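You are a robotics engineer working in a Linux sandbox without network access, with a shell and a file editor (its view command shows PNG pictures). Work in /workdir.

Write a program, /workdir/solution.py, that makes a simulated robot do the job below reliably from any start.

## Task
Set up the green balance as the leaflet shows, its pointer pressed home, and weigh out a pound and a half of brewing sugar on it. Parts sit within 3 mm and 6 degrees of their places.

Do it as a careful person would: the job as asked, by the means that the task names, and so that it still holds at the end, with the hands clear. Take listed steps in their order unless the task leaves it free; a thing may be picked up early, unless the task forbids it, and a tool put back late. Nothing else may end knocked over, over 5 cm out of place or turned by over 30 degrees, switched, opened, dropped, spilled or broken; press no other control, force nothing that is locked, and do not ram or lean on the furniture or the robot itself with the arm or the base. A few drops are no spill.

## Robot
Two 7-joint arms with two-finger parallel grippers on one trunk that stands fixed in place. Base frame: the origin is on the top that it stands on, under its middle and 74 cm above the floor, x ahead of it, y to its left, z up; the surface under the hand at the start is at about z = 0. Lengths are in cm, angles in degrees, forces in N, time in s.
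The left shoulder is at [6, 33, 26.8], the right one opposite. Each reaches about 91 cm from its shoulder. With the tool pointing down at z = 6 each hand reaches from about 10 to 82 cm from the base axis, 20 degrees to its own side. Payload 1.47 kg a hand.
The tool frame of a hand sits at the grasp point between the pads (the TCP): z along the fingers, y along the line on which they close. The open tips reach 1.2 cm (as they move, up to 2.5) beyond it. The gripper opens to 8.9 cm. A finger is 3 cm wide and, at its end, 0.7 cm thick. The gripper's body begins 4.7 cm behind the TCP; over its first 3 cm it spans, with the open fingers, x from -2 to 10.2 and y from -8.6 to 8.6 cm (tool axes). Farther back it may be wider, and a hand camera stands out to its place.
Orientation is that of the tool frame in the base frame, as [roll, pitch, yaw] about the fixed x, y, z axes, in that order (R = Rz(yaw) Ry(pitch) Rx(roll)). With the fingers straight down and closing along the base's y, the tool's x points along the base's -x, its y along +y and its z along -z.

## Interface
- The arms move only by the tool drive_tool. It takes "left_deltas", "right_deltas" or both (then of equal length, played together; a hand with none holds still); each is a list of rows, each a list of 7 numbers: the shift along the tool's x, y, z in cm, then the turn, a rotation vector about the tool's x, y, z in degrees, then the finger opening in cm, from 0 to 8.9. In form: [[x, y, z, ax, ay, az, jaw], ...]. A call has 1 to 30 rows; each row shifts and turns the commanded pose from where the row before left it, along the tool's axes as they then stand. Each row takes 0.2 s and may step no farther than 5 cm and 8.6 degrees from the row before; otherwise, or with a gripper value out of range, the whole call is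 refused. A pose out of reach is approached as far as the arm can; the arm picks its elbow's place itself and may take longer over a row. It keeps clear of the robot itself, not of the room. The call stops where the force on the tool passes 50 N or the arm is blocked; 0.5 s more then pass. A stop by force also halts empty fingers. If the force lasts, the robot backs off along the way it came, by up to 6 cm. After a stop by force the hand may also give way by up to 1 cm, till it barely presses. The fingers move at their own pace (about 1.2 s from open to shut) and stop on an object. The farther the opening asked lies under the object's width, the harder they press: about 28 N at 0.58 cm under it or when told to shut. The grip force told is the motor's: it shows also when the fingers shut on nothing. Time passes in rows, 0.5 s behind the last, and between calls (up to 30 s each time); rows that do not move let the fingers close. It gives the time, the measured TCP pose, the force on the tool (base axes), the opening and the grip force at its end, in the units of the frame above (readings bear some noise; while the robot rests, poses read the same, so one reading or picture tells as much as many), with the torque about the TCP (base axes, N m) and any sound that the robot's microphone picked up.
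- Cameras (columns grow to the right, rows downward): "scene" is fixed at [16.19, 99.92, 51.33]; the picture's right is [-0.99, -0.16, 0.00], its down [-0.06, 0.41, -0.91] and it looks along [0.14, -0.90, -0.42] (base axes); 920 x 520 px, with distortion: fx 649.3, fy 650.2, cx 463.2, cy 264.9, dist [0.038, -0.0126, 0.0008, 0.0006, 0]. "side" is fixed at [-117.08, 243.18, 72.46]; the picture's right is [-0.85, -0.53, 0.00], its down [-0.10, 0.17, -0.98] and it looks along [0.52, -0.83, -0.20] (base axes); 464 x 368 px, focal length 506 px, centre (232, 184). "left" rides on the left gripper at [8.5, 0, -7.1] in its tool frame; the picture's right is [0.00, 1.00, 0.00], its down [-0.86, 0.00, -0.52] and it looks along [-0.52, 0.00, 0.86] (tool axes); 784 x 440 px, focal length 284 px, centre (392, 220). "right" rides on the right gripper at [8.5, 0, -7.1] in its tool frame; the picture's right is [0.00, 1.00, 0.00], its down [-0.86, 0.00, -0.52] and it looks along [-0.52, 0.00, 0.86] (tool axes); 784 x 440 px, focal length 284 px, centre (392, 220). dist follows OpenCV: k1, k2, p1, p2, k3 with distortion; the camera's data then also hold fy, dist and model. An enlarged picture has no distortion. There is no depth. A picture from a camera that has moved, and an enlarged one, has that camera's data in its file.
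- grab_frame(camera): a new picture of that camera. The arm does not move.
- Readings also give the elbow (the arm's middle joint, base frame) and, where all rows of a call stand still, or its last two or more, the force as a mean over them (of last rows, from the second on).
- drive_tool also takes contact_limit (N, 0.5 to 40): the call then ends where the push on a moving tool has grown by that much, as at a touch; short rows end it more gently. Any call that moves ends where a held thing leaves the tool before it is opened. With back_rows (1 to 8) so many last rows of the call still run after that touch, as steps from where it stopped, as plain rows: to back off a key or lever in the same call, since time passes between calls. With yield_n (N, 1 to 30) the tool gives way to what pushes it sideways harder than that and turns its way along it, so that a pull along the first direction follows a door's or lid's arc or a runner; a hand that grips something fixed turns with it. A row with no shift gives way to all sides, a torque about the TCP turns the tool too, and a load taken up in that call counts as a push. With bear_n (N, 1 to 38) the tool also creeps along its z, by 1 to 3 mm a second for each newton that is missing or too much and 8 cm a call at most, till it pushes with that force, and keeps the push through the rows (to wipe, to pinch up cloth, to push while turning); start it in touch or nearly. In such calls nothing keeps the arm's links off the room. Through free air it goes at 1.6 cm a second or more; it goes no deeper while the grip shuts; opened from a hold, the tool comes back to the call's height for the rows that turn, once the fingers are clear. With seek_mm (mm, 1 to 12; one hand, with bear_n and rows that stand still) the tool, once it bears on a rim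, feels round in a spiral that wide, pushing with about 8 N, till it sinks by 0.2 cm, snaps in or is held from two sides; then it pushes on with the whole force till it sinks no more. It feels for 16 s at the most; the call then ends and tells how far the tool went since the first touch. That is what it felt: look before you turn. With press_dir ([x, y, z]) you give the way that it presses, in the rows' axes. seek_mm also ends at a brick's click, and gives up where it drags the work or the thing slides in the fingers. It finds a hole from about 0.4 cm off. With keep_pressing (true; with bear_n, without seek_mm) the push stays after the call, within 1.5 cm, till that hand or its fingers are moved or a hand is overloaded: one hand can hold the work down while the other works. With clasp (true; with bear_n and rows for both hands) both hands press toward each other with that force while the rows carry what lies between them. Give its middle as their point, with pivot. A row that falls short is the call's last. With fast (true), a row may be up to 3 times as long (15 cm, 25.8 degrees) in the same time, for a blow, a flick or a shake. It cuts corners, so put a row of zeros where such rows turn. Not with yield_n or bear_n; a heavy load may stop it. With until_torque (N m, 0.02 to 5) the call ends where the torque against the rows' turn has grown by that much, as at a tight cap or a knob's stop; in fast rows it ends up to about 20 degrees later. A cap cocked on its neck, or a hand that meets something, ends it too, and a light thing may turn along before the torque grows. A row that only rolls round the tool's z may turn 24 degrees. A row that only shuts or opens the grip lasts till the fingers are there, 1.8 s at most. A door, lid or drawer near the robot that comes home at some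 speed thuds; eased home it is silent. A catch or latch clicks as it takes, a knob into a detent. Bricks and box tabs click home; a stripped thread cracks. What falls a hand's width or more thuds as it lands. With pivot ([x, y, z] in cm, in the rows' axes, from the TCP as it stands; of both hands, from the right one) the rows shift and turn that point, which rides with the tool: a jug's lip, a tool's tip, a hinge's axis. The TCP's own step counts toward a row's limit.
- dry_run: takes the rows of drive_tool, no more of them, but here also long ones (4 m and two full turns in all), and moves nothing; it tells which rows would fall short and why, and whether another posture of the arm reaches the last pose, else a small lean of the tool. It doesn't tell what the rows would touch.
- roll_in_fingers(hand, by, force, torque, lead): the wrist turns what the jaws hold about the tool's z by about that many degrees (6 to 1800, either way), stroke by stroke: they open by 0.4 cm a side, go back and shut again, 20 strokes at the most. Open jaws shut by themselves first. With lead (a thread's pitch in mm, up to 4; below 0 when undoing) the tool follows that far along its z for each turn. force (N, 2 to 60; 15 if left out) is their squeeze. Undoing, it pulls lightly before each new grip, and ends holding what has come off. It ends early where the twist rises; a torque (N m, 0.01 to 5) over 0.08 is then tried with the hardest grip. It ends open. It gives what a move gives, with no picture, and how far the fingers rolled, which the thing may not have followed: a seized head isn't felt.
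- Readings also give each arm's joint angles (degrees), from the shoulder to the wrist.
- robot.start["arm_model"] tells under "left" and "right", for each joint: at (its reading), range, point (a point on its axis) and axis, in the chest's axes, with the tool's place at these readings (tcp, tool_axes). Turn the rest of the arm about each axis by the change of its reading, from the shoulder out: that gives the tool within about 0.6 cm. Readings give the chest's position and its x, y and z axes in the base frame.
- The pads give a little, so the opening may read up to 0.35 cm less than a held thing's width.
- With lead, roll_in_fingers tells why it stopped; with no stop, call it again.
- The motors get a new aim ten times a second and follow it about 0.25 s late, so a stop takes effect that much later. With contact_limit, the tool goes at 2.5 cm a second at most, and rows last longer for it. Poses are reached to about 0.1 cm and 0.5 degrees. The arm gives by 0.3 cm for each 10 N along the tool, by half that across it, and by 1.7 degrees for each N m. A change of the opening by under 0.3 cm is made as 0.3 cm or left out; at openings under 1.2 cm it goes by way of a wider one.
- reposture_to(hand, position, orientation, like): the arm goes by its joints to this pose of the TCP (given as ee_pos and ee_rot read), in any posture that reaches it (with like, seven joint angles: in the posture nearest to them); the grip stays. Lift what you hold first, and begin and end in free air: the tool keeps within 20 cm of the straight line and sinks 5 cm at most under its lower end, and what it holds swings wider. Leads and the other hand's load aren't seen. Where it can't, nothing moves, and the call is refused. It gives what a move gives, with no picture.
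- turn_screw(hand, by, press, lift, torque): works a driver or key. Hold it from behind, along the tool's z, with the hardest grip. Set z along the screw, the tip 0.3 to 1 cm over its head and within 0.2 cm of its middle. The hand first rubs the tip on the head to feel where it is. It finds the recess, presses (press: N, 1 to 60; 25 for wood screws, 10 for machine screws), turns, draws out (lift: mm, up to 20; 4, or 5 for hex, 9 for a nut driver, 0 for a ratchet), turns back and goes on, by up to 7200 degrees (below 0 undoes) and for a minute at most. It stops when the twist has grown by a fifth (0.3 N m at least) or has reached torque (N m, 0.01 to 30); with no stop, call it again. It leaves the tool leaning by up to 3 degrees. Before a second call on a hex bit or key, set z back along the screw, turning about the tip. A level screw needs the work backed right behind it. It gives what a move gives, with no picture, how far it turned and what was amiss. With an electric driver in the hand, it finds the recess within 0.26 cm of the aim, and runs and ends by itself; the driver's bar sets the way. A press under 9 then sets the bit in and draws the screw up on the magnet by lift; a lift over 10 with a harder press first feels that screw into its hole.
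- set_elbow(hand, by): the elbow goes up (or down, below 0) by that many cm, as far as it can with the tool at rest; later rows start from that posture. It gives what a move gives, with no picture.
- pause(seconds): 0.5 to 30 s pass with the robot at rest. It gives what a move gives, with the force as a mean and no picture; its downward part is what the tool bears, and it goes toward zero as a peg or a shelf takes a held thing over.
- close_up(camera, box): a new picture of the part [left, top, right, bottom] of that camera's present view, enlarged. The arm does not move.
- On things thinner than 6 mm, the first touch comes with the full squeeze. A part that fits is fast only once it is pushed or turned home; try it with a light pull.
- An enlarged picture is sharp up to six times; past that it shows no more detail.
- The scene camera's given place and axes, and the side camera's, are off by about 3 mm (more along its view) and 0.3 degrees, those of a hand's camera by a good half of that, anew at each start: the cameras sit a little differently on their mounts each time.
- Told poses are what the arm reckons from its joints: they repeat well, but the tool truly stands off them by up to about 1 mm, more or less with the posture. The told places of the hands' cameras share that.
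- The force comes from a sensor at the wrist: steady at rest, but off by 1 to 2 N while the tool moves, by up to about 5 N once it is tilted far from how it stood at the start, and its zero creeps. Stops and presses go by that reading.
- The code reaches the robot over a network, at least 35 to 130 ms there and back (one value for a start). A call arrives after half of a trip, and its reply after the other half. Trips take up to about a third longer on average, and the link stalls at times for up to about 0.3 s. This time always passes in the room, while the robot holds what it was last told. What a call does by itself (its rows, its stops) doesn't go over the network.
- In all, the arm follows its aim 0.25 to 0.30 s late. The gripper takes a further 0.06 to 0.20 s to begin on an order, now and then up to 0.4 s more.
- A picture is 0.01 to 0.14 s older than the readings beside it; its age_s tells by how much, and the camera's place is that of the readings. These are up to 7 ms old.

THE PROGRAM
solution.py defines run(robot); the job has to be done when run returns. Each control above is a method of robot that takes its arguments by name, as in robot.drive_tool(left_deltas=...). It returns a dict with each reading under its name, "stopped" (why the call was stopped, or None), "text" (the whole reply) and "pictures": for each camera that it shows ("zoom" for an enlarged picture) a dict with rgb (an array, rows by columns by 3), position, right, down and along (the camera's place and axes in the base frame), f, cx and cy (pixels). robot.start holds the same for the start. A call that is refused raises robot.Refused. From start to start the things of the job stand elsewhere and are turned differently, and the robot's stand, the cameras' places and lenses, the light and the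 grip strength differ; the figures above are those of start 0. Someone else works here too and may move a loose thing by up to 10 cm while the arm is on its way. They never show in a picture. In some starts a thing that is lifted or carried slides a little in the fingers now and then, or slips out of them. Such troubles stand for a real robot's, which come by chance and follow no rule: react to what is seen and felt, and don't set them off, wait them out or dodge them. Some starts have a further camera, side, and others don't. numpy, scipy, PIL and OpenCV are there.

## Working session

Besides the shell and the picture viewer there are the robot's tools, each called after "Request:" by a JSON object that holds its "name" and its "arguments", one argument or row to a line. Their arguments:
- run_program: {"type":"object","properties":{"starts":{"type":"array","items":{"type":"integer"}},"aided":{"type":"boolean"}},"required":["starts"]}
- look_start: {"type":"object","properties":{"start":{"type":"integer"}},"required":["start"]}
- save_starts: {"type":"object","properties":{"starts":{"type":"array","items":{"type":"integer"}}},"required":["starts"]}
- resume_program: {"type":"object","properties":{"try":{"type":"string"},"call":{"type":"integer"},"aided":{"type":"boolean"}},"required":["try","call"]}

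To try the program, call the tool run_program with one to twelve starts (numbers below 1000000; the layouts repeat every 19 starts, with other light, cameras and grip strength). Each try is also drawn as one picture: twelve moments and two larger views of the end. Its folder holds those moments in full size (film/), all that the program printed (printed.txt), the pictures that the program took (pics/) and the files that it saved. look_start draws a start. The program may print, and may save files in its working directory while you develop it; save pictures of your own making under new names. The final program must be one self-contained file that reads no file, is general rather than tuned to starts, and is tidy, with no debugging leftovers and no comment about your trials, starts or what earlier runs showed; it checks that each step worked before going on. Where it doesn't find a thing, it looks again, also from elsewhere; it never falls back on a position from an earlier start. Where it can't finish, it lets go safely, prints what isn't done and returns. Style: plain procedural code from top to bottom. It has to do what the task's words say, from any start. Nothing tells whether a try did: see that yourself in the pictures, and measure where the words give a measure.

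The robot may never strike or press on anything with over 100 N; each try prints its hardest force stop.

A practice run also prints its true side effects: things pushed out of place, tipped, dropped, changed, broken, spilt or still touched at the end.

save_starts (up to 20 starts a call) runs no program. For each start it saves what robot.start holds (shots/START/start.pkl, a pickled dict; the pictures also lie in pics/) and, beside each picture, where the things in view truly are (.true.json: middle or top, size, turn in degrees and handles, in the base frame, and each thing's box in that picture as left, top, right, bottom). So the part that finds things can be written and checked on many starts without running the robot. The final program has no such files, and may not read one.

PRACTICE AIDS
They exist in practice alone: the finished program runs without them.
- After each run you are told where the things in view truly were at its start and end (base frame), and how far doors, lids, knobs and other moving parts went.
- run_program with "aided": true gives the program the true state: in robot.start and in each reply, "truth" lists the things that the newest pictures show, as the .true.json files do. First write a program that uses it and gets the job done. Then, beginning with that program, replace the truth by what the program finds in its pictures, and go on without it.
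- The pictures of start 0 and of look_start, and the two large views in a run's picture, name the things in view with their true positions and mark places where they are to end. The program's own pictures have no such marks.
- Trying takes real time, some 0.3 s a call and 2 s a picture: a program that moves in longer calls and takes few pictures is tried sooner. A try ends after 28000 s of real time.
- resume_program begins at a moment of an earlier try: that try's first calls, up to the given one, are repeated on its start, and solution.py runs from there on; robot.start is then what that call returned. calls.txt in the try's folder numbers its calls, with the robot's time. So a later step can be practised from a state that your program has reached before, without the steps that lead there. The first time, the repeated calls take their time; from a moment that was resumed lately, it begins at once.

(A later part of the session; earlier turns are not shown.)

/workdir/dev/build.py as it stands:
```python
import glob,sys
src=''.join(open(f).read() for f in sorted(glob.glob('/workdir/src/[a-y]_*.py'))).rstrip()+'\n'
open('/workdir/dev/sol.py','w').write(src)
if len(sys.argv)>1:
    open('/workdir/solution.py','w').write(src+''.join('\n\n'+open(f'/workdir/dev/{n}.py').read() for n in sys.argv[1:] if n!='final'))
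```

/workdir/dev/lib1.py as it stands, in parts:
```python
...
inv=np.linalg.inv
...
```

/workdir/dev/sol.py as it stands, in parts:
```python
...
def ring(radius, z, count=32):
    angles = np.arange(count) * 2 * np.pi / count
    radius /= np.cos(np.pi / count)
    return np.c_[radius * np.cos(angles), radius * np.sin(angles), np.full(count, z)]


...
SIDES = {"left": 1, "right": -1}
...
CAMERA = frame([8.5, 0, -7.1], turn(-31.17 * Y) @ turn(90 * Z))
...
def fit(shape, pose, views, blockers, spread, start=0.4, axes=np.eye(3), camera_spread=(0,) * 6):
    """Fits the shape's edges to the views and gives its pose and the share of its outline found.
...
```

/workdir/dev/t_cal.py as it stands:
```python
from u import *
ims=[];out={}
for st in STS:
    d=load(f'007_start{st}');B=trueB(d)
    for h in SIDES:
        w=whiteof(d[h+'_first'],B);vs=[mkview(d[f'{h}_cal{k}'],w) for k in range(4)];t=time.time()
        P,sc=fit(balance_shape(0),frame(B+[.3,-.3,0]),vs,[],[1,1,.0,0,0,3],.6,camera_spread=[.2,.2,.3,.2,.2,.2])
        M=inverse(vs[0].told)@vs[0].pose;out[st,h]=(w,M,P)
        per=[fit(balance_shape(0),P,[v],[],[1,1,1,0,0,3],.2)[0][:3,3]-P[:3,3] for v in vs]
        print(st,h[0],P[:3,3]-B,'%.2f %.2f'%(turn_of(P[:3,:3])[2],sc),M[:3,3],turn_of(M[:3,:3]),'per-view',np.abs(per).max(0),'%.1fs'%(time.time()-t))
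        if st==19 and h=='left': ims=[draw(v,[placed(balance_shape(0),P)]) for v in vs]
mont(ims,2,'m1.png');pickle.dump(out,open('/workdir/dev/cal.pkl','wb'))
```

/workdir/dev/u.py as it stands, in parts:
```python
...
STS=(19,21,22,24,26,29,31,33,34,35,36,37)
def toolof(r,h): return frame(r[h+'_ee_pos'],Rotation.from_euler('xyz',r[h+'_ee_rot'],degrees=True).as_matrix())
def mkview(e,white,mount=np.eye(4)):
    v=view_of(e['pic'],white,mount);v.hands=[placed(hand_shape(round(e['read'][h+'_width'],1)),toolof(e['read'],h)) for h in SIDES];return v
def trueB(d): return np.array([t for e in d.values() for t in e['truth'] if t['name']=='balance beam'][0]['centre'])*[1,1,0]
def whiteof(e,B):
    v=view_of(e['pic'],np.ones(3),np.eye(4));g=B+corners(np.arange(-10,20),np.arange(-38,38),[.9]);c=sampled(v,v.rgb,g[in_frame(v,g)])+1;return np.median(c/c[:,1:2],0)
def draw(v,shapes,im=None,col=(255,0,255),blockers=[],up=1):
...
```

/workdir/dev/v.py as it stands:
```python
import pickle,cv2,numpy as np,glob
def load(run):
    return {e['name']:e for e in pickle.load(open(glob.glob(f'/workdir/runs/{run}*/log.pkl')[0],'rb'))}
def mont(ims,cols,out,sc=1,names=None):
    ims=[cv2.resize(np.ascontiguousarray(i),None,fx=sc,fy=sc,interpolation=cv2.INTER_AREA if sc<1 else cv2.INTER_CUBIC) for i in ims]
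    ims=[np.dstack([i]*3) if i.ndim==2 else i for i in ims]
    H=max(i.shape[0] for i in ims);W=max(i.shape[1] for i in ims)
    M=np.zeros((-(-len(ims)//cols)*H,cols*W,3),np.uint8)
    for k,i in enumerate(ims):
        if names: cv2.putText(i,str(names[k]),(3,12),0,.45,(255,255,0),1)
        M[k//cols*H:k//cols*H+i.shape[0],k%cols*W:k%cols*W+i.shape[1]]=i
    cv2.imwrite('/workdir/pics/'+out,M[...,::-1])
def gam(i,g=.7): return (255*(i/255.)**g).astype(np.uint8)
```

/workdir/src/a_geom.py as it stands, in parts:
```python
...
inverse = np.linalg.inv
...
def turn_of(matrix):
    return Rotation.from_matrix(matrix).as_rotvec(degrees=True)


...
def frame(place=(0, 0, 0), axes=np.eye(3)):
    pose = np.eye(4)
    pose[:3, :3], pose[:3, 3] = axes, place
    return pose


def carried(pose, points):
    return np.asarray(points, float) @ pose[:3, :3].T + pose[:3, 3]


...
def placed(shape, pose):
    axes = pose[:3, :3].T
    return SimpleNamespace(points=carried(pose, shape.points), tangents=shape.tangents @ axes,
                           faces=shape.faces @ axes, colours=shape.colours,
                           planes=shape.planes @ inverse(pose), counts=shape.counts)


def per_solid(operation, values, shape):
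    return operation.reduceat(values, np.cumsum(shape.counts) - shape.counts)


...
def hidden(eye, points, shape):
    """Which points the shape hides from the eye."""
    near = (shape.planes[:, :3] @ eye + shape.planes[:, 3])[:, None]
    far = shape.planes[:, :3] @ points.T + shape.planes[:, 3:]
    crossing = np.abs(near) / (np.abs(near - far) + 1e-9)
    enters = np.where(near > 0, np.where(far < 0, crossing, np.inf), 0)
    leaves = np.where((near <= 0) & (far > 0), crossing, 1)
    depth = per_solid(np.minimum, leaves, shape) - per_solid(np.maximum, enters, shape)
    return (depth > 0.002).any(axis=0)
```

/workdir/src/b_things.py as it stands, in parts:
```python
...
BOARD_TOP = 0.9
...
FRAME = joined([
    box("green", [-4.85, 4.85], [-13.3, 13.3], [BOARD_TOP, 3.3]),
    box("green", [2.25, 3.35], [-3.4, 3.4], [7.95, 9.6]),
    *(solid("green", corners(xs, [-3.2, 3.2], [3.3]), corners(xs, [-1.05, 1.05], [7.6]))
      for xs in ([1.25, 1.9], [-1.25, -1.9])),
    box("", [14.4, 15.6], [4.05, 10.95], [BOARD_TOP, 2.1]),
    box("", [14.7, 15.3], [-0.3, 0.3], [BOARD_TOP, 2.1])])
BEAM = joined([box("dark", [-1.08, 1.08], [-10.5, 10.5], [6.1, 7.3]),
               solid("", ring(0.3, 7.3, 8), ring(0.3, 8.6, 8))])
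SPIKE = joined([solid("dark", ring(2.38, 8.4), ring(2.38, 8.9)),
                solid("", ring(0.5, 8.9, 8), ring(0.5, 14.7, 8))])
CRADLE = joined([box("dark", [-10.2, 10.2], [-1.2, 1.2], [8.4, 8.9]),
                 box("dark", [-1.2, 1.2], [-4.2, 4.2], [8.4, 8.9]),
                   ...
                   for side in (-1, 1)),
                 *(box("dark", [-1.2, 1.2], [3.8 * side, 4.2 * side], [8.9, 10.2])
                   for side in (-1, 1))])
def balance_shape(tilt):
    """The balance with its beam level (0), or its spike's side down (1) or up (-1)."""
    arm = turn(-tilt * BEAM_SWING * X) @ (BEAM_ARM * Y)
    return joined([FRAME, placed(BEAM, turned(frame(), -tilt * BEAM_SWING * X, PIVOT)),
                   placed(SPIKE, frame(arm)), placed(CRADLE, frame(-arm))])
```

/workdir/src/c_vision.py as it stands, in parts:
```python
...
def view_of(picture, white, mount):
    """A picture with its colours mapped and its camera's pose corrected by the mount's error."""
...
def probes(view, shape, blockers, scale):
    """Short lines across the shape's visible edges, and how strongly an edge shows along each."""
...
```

View /workdir/pics/m1.png

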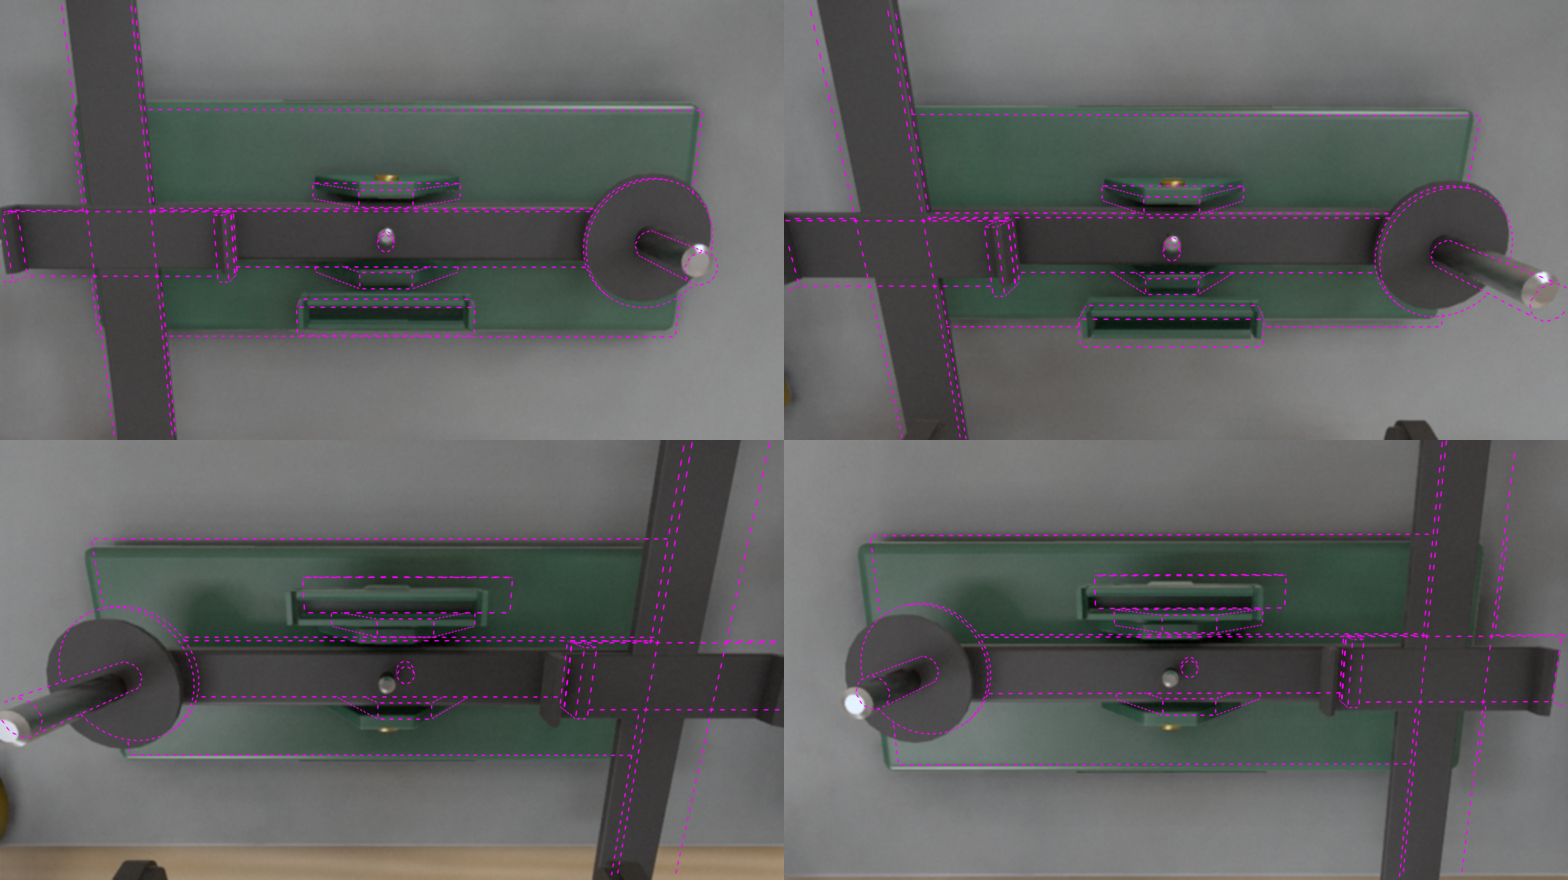

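```bash
cd /workdir && python - <<'E'
import re
p='src/a_geom.py';s=open(p).read()
s=s.replace('''    depth = per_solid(np.minimum, leaves, shape) - per_solid(np.maximum, enters, shape)
    return (depth > 0.002).any(axis=0)''','''    enters, leaves = per_solid(np.maximum, enters, shape), per_solid(np.minimum, leaves, shape)
    return ((enters > 0.03) & (leaves > enters + 0.002)).any(axis=0)''')
open(p,'w').write(s)
E
cat > dev/dims.py <<'E'
from u import *
def plane_ids(shape):
    ids=[]
    for f in range(2):
        m=np.abs(shape.planes[:,:3]@shape.points.T+shape.planes[:,3:])+(1-shape.planes[:,:3]@shape.faces[:,f].T)
        own=np.repeat(np.abs(per_solid(np.maximum,shape.planes[:,:3]@shape.points.T+shape.planes[:,3:],shape)),shape.counts,0)
        ids.append((m+own).argmin(0))
    return np.array(ids).T
def refine(shape,sets,groups=None,pose_sp=[.06,.06,.02,.001,.001,.001],cam_sp=[.2,.2,.3,.004,.004,.004],scale=.08):
    """sets: list of (pose, views, blockers); prints the plane offsets that fit best"""
    from scipy.spatial import cKDTree
    ids=plane_ids(shape);tree=cKDTree(shape.points);sid=np.repeat(np.arange(len(shape.counts)),shape.counts)
    keys=[(s,'side') if shape.counts[s]>15 and abs(p[2])<.99 and groups is None else (s,tuple(p.round(2).tolist())) for s,p in zip(sid.tolist(),shape.planes)]
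    uk=list(dict.fromkeys(keys));g=np.array([uk.index(k) for k in keys]);K=len(uk);D=np.zeros(K);data=[]
    for P,vs,bl in sets:
        body=placed(shape,P);rows=[]
        for v in vs:
            l=probes(v,body,bl,scale)
            if not len(l.points):continue
            i=tree.query(carried(inverse(P),l.points))[1];A=np.concatenate([body.faces[i],body.tangents[i][:,None]],1)
            c=np.einsum('nk,nkj->nj',l.normals,np.linalg.inv(A));J=np.zeros((len(i),K))
            for f in range(2):np.add.at(J,(np.arange(len(i)),g[ids[i,f]]),c[:,f])
            Q=np.c_[l.normals,np.cross(l.points-P[:3,3],l.normals),-l.normals@v.pose[:3,:3],np.cross(v.pose[:3,3]-l.points,l.normals)@v.pose[:3,:3]]*np.r_[pose_sp,cam_sp]
            rows.append((l,J,Q))
        data.append([rows,np.zeros(12)])
    for it in range(8):
        H=np.eye(K)/.1**2;b=np.zeros(K);st=[];res=[]
        for e in data:
            M=np.zeros((K+12,K+12));y=np.zeros(K+12);M[K:,K:]=np.eye(12)
            for l,J,Q in e[0]:
                S=np.c_[J,Q];cur=S@np.r_[D,e[1]];p=l.strengths*np.exp(-((l.offsets-cur[:,None])/l.scale/.8)**2/2)+1e-9;t=p@l.offsets/p.sum(1)
                w=(1-1/(1+p.max(1)))*l.lengths/.15**2/(1+((t-cur)/l.scale)**2)**2;M+=S.T@(S*w[:,None]);y+=S.T@(w*t);res.append((w@(t-cur)**2,w.sum()))
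            Mi=inverse(M[K:,K:]);H+=M[:K,:K]-M[:K,K:]@Mi@M[K:,:K];b+=y[:K]-M[:K,K:]@Mi@y[K:];st.append((Mi,M[K:,:K],y[K:]))
        D=np.linalg.solve(H,b)
        for e,(Mi,C,y) in zip(data,st):e[1]=Mi@(y-C@D)
    sd=np.sqrt(np.diag(inverse(H)));r=np.sum(res,0);print('rms %.3f'%np.sqrt(r[0]/r[1]))
    for k,d,s in zip(uk,D,sd):
        if s<.05: print(k,'%+.3f (%.3f)'%(d,s))
E
cat > dev/t_cal2.py <<'E'
from dims import *
sets=[]
for st in STS:
    d=load(f'007_start{st}');B=trueB(d)
    for h in SIDES:
        e=d[h+'_first']
        if st<25: C=inverse(toolof(e['read'],h))@view_of(e['pic'],1,np.eye(4)).told;print(C[:3,3],turn_of(CAMERA[:3,:3].T@C[:3,:3]),e['pic']['f'])
        w=whiteof(d[h+'_first'],B);vs=[mkview(d[f'{h}_cal{k}'],w) for k in range(4)]
        for v in vs: v.maps={k:v.maps[k] for k in('dark','green')}
        P,sc=fit(balance_shape(0),frame(B),vs,[],[1,1,.0,0,0,3],.6,camera_spread=[.2,.2,.3,.2,.2,.2]);sets.append((P,vs,[]))
refine(balance_shape(0),sets)
E
cd dev && python t_cal2.py
```

```text
[ 8.43 -0.12 -7.  ] [0.08 0.03 0.06] 283.6
[ 8.52 -0.06 -7.06] [ 0.03 -0.    0.03] 283.6
[ 8.41 -0.11 -6.97] [ 0.06 -0.03 -0.01] 283.6
[ 8.53 -0.09 -7.04] [ 0.12  0.01 -0.04] 283.6
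[ 8.4  -0.12 -7.  ] [ 0.14 -0.    0.1 ] 283.6
[ 8.53 -0.05 -7.07] [ 0.15 -0.09  0.  ] 283.6
[ 8.41 -0.1  -6.97] [ 0.13 -0.15 -0.06] 283.6
[ 8.52 -0.1  -7.06] [ 0.11 -0.17 -0.04] 283.6
rms 0.021
(0, (-1.0, 0.0, 0.0, -4.85)) +0.106 (0.009)
(0, (0.0, -1.0, 0.0, -13.3)) +0.126 (0.019)
(0, (0.0, 0.0, 1.0, -3.3)) -0.482 (0.034)
(0, (0.0, 1.0, 0.0, -13.3)) +0.139 (0.017)
(0, (1.0, 0.0, 0.0, -4.85)) +0.120 (0.009)
(1, (-1.0, 0.0, 0.0, 2.25)) +0.006 (0.011)
(1, (0.0, -1.0, 0.0, -3.4)) -0.031 (0.025)
(1, (0.0, 0.0, 1.0, -9.6)) +0.031 (0.039)
(1, (0.0, 1.0, 0.0, -3.4)) -0.081 (0.030)
(1, (1.0, 0.0, 0.0, -3.35)) +0.027 (0.011)
(2, (-1.0, 0.0, 0.0, 1.25)) -0.133 (0.012)
(2, (0.0, -0.89, 0.45, -4.34)) +0.007 (0.037)
(2, (0.0, 0.89, 0.45, -4.34)) +0.021 (0.034)
(2, (1.0, 0.0, 0.0, -1.9)) +0.044 (0.013)
(3, (-1.0, 0.0, 0.0, -1.9)) +0.073 (0.012)
(3, (0.0, -0.89, 0.45, -4.34)) -0.025 (0.028)
(3, (0.0, 0.89, 0.45, -4.34)) -0.026 (0.027)
(3, (1.0, 0.0, 0.0, 1.25)) -0.012 (0.017)
(6, (-1.0, 0.0, 0.0, -1.08)) +0.014 (0.009)
(6, (0.0, 0.0, 1.0, -7.3)) -0.104 (0.040)
(6, (1.0, 0.0, 0.0, -1.08)) +0.019 (0.008)
(8, 'side') +0.011 (0.006)
(8, (0.0, 0.0, -1.0, 8.4)) -0.191 (0.048)
(8, (0.0, 0.0, 1.0, -8.9)) +0.021 (0.036)
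(10, (0.0, -1.0, 0.0, -11.2)) +0.050 (0.017)
(10, (0.0, 0.0, -1.0, 8.4)) -0.230 (0.040)
(10, (0.0, 0.0, 1.0, -8.9)) -0.155 (0.039)
(10, (0.0, 1.0, 0.0, 8.8)) +0.039 (0.014)
(11, (-1.0, 0.0, 0.0, -1.2)) +0.001 (0.012)
(11, (0.0, 0.0, 1.0, -8.9)) -0.056 (0.046)
(11, (0.0, 1.0, 0.0, 5.8)) +0.034 (0.023)
(11, (1.0, 0.0, 0.0, -1.2)) +0.013 (0.012)
(14, (-1.0, 0.0, 0.0, -1.2)) -0.011 (0.024)
(14, (0.0, -1.0, 0.0, -14.2)) -0.029 (0.047)
(14, (0.0, 1.0, 0.0, 13.8)) -0.018 (0.044)
(14, (1.0, 0.0, 0.0, -1.2)) -0.001 (0.026)
(15, (-1.0, 0.0, 0.0, -1.2)) -0.009 (0.034)
(15, (0.0, -1.0, 0.0, -6.2)) -0.102 (0.035)
(15, (0.0, 1.0, 0.0, 5.8)) -0.005 (0.031)
(15, (1.0, 0.0, 0.0, -1.2)) +0.002 (0.036)
```

```bash
cd /workdir && python - <<'E'
p='src/b_things.py';s=open(p).read()
s=s.replace('[-4.85, 4.85], [-13.3, 13.3], [BOARD_TOP, 3.3]','[-5, 5], [-13.5, 13.5], [BOARD_TOP, 2.7]').replace('[-3.2, 3.2], [3.3]','[-3.5, 3.5], [2.7]').replace('([1.25, 1.9], [-1.25, -1.9])','([1.3, 1.95], [-1.3, -1.95])')
s=s.replace('[-1.08, 1.08], [-10.5, 10.5], [6.1, 7.3]','[-1.1, 1.1], [-10.5, 10.5], [6.1, 7.3]').replace('ring(2.38, 8.4), ring(2.38, 8.9)','ring(2.39, 8.55), ring(2.39, 8.9)').replace('[8.4, 8.9]','[8.55, 8.9]').replace('[3.8 * side, 4.2 * side]','[3.85 * side, 4.2 * side]')
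open(p,'w').write(s)
p='dev/t_cal2.py';s=open(p).read()
s=s.replace("        if st<25: C","        if 0: C").replace("refine(balance_shape(0),sets)","""d=load('003_start11');B=trueB(d)
for h in SIDES:
    ns=[k for k in d if k[0]=='v' and d[k]['h']==h]
    if ns:
        w=whiteof(d[ns[0]],B);vs=[mkview(d[k],w) for k in ns];P,sc=fit(balance_shape(0),frame(B),vs,[],[1,1,.0,0,0,3],.6,camera_spread=[.2,.2,.3,.2,.2,.2]);sets+=[(P,vs,[])]*3;print(h,P[:3,3],sc)
        mont([draw(v,[placed(balance_shape(0),P)]) for k,v in zip(ns,vs) if k in('v0_pin','v2_pin','v1_spike','v3')],2,'m1.png')
refine(balance_shape(0),sets)""")
open(p,'w').write(s)
E
cd dev && python t_cal2.py | awk '{printf "%s | ", $0} NR%2==0{print ""}'
```

```text
Traceback (most recent call last):
  File "/workdir/dev/t_cal2.py", line 11, in <module>
    d=load('003_start11');B=trueB(d)
                            ~~~~~^^^
  File "/workdir/dev/u.py", line 11, in trueB
    def trueB(d): return np.array([t for e in d.values() for t in e['truth'] if t['name']=='balance beam'][0]['centre'])*[1,1,0]
                                                                  ~^^^^^^^^^
KeyError: 'truth'
```

View /workdir/pics/m1.png

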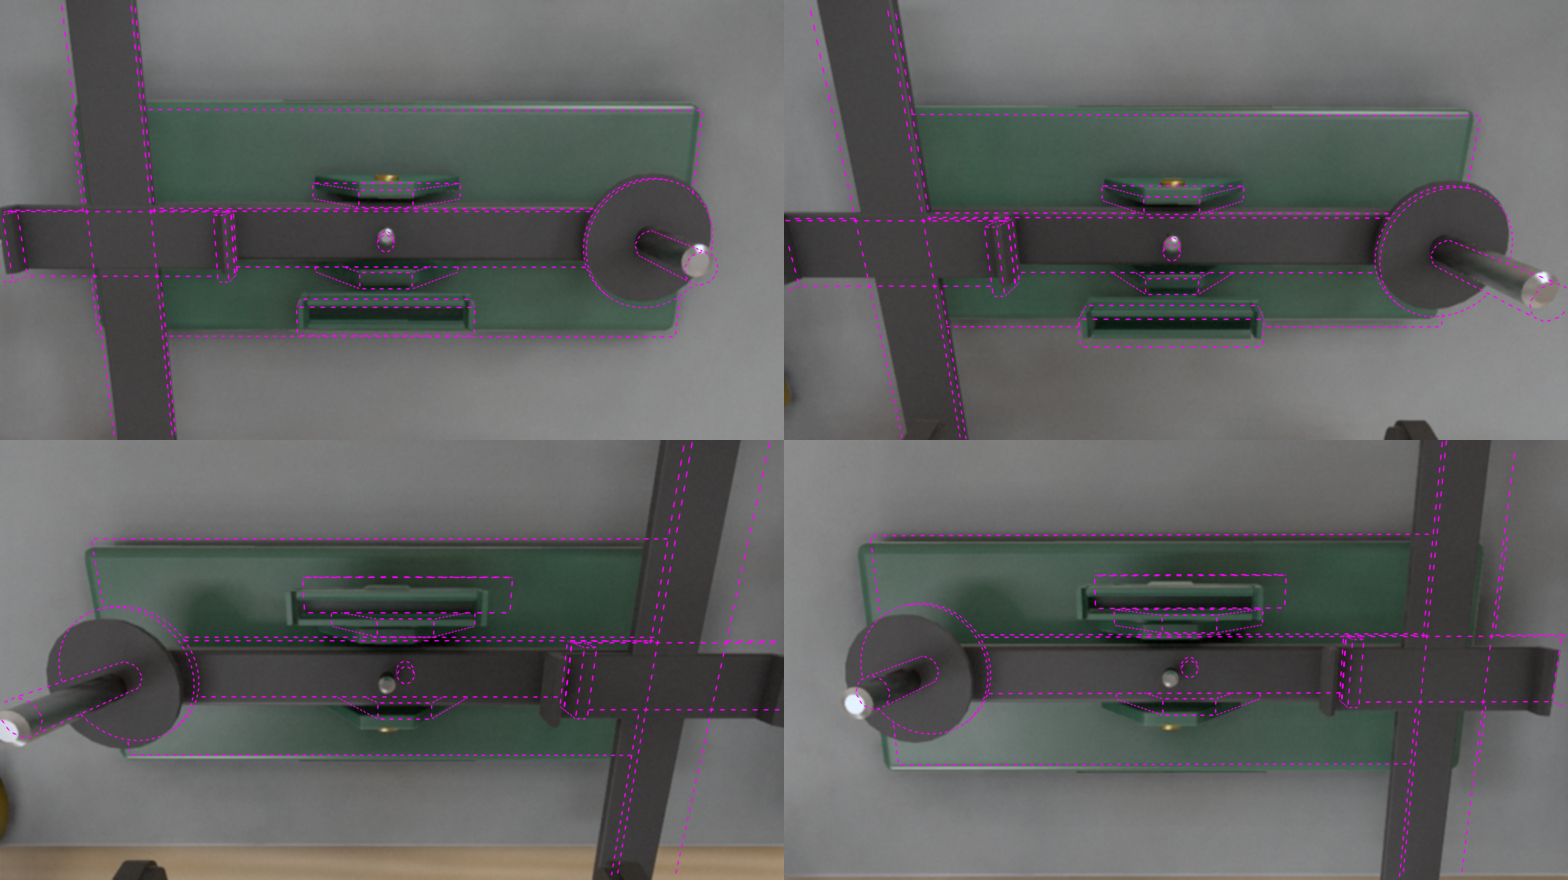

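```bash
cd /workdir/dev && sed -i "s/d=load('003_start11');B=trueB(d)/d=load('003_start11');B=np.array([30.5,5,0])/" t_cal2.py && python t_cal2.py | awk '{printf "%s | ", $0} NR%2==0{print ""}'; echo; python t_cal.py | cut -c1-120; 
```

```text
19 l [-0.    0.08  0.  ] -0.04 0.59 [ 0.28 -0.01 -0.38] [-0.1   0.14  0.02] per-view [0.02 0.02 0.02] 0.8s
19 r [0.09 0.05 0.  ] -0.09 0.65 [ 0.17  0.01 -0.26] [ 0.03 -0.07 -0.08] per-view [0.02 0.01 0.04] 0.7s
21 l [-0.07 -0.03  0.  ] -0.05 0.64 [ 0.22 -0.09 -0.08] [-0.05  0.2   0.07] per-view [0.02 0.02 0.04] 0.7s
21 r [-0.01  0.09  0.  ] 0.03 0.66 [-0.03  0.16  0.17] [0.02 0.13 0.01] per-view [0.03 0.01 0.03] 0.7s
22 l [-0.02  0.02  0.  ] 0.10 0.69 [ 0.39 -0.01  0.27] [ 0.19 -0.03 -0.02] per-view [0.01 0.01 0.03] 0.7s
22 r [-0.1 -0.   0. ] -0.20 0.71 [ 0.09  0.31 -0.27] [ 0.09 -0.16 -0.11] per-view [0.05 0.05 0.05] 0.7s
24 l [-0.01 -0.14  0.  ] 0.04 0.59 [ 0.17 -0.12 -0.21] [ 0.01  0.07 -0.01] per-view [0.01 0.04 0.05] 0.7s
24 r [-0.06 -0.06  0.  ] -0.08 0.64 [0.16 0.21 0.03] [-0.03 -0.05 -0.03] per-view [0.01 0.01 0.03] 0.7s
26 l [ 0.02 -0.02  0.  ] 0.03 0.65 [-0.   -0.02 -0.45] [0.15 0.01 0.  ] per-view [0.01 0.01 0.05] 0.7s
26 r [-0.04  0.01  0.  ] 0.03 0.64 [-0.17  0.15  0.14] [0.08 0.05 0.05] per-view [0.02 0.01 0.05] 0.7s
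29 l [ 0.03 -0.03  0.  ] 0.01 0.58 [-0.1   0.09 -0.23] [-0.06  0.05  0.02] per-view [0.01 0.02 0.06] 0.7s
29 r [ 0.02 -0.02  0.  ] -0.07 0.64 [ 0.06  0.21 -0.3 ] [ 0.07 -0.02 -0.01] per-view [0.01 0.01 0.06] 0.7s
31 l [-0.03 -0.13  0.  ] 0.02 0.56 [-0.   -0.01 -0.19] [0.01 0.   0.  ] per-view [0.01 0.01 0.05] 0.7s
31 r [0.03 0.01 0.  ] 0.14 0.58 [ 0.17 -0.15  0.04] [-0.02 -0.04 -0.03] per-view [0.02 0.02 0.04] 0.7s
33 l [0.02 0.01 0.  ] 0.28 0.60 [-0.   -0.01 -0.35] [0.07 0.05 0.02] per-view [0.01 0.02 0.05] 0.7s
33 r [0.03 0.07 0.  ] 0.04 0.64 [ 0.1  -0.16  0.11] [-0.11 -0.23 -0.09] per-view [0.03 0.03 0.05] 0.7s
34 l [0.   0.04 0.  ] -0.04 0.63 [-0.13 -0.21  0.13] [ 0.09 -0.03  0.  ] per-view [0.01 0.01 0.03] 0.7s
34 r [ 0.02 -0.    0.  ] 0.13 0.57 [ 0.13 -0.11  0.11] [-0.11  0.03  0.01] per-view [0.01 0.01 0.04] 0.7s
35 l [-0.02  0.01  0.  ] 0.01 0.58 [ 0.04 -0.12 -0.17] [-0.11 -0.14 -0.06] per-view [0.02 0.01 0.05] 0.7s
35 r [0.02 0.13 0.  ] -0.35 0.61 [0.3  0.1  0.04] [ 0.05 -0.08 -0.05] per-view [0.01 0.03 0.06] 0.7s
36 l [ 0.03 -0.02  0.  ] -0.23 0.66 [ 0.02 -0.07 -0.04] [ 0.04 -0.04 -0.  ] per-view [0.01 0.02 0.03] 0.7s
36 r [ 0.09 -0.    0.  ] -0.12 0.64 [-0.18 -0.02  0.04] [-0.03  0.12  0.07] per-view [0.01 0.01 0.06] 0.7s
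37 l [-0.03  0.06  0.  ] 0.04 0.59 [0.03 0.03 0.25] [ 0.15 -0.1  -0.04] per-view [0.01 0.01 0.06] 0.8s
37 r [0.05 0.11 0.  ] 0.27 0.66 [ 0.1   0.05 -0.1 ] [-0.1  -0.06 -0.03] per-view [0.01 0.02 0.03] 0.7sTraceback (most recent call last):
  File "/workdir/dev/t_cal2.py", line 15, in <module>
    w=whiteof(d[ns[0]],B);vs=[mkview(d[k],w) for k in ns];P,sc=fit(balance_shape(0),frame(B),vs,[],[1,1,.0,0,0,3],.6,camera_spread=[.2,.2,.3,.2,.2,.2]);sets+=[(P,vs,[])]*3;print(h,P[:3,3],sc)
                              ~~~~~~^^^^^^^^
  File "/workdir/dev/u.py", line 10, in mkview
    v=view_of(e['pic'],white,mount);v.hands=[placed(hand_shape(round(e['read'][h+'_width'],1)),toolof(e['read'],h)) for h in SIDES];return v
                                                                     ~~~~~~~~~^^^^^^^^^^^^
KeyError: 'left_width'
```

```bash
cd /workdir/dev && sed -i "s/ for h in SIDES\];return v/ for h in SIDES if h+'_width' in e['read']];return v/" u.py && python t_cal2.py | awk '{printf "%s | ", $0} NR%2==0{print ""}'
```

```text
Traceback (most recent call last):
  File "/workdir/dev/t_cal2.py", line 15, in <module>
    w=whiteof(d[ns[0]],B);vs=[mkview(d[k],w) for k in ns];P,sc=fit(balance_shape(0),frame(B),vs,[],[1,1,.0,0,0,3],.6,camera_spread=[.2,.2,.3,.2,.2,.2]);sets+=[(P,vs,[])]*3;print(h,P[:3,3],sc)
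                                                               ~~~^^^^^^^^^^^^^^^^^^^^^^^^^^^^^^^^^^^^^^^^^^^^^^^^^^^^^^^^^^^^^^^^^^^^^^^^^^^^^^^^^^^^^
  File "/workdir/dev/sol.py", line 325, in fit
    lines = [probes(view, body, blockers, scale) for view in views]
             ~~~~~~^^^^^^^^^^^^^^^^^^^^^^^^^^^^^
  File "/workdir/dev/sol.py", line 292, in probes
    clear &= visible(view, points + (side * normals - 2 * unit(rays)) * (0.12 + scale / 2),
             ~~~~~~~^^^^^^^^^^^^^^^^^^^^^^^^^^^^^^^^^^^^^^^^^^^^^^^^^^^^^^^^^^^^^^^^^^^^^^^
  File "/workdir/dev/sol.py", line 275, in visible
    joined(blockers + view.hands))
    ~~~~~~^^^^^^^^^^^^^^^^^^^^^^^
  File "/workdir/dev/sol.py", line 118, in joined
    for key in vars(shapes[0])})
                    ~~~~~~^^^
IndexError: list index out of range
```

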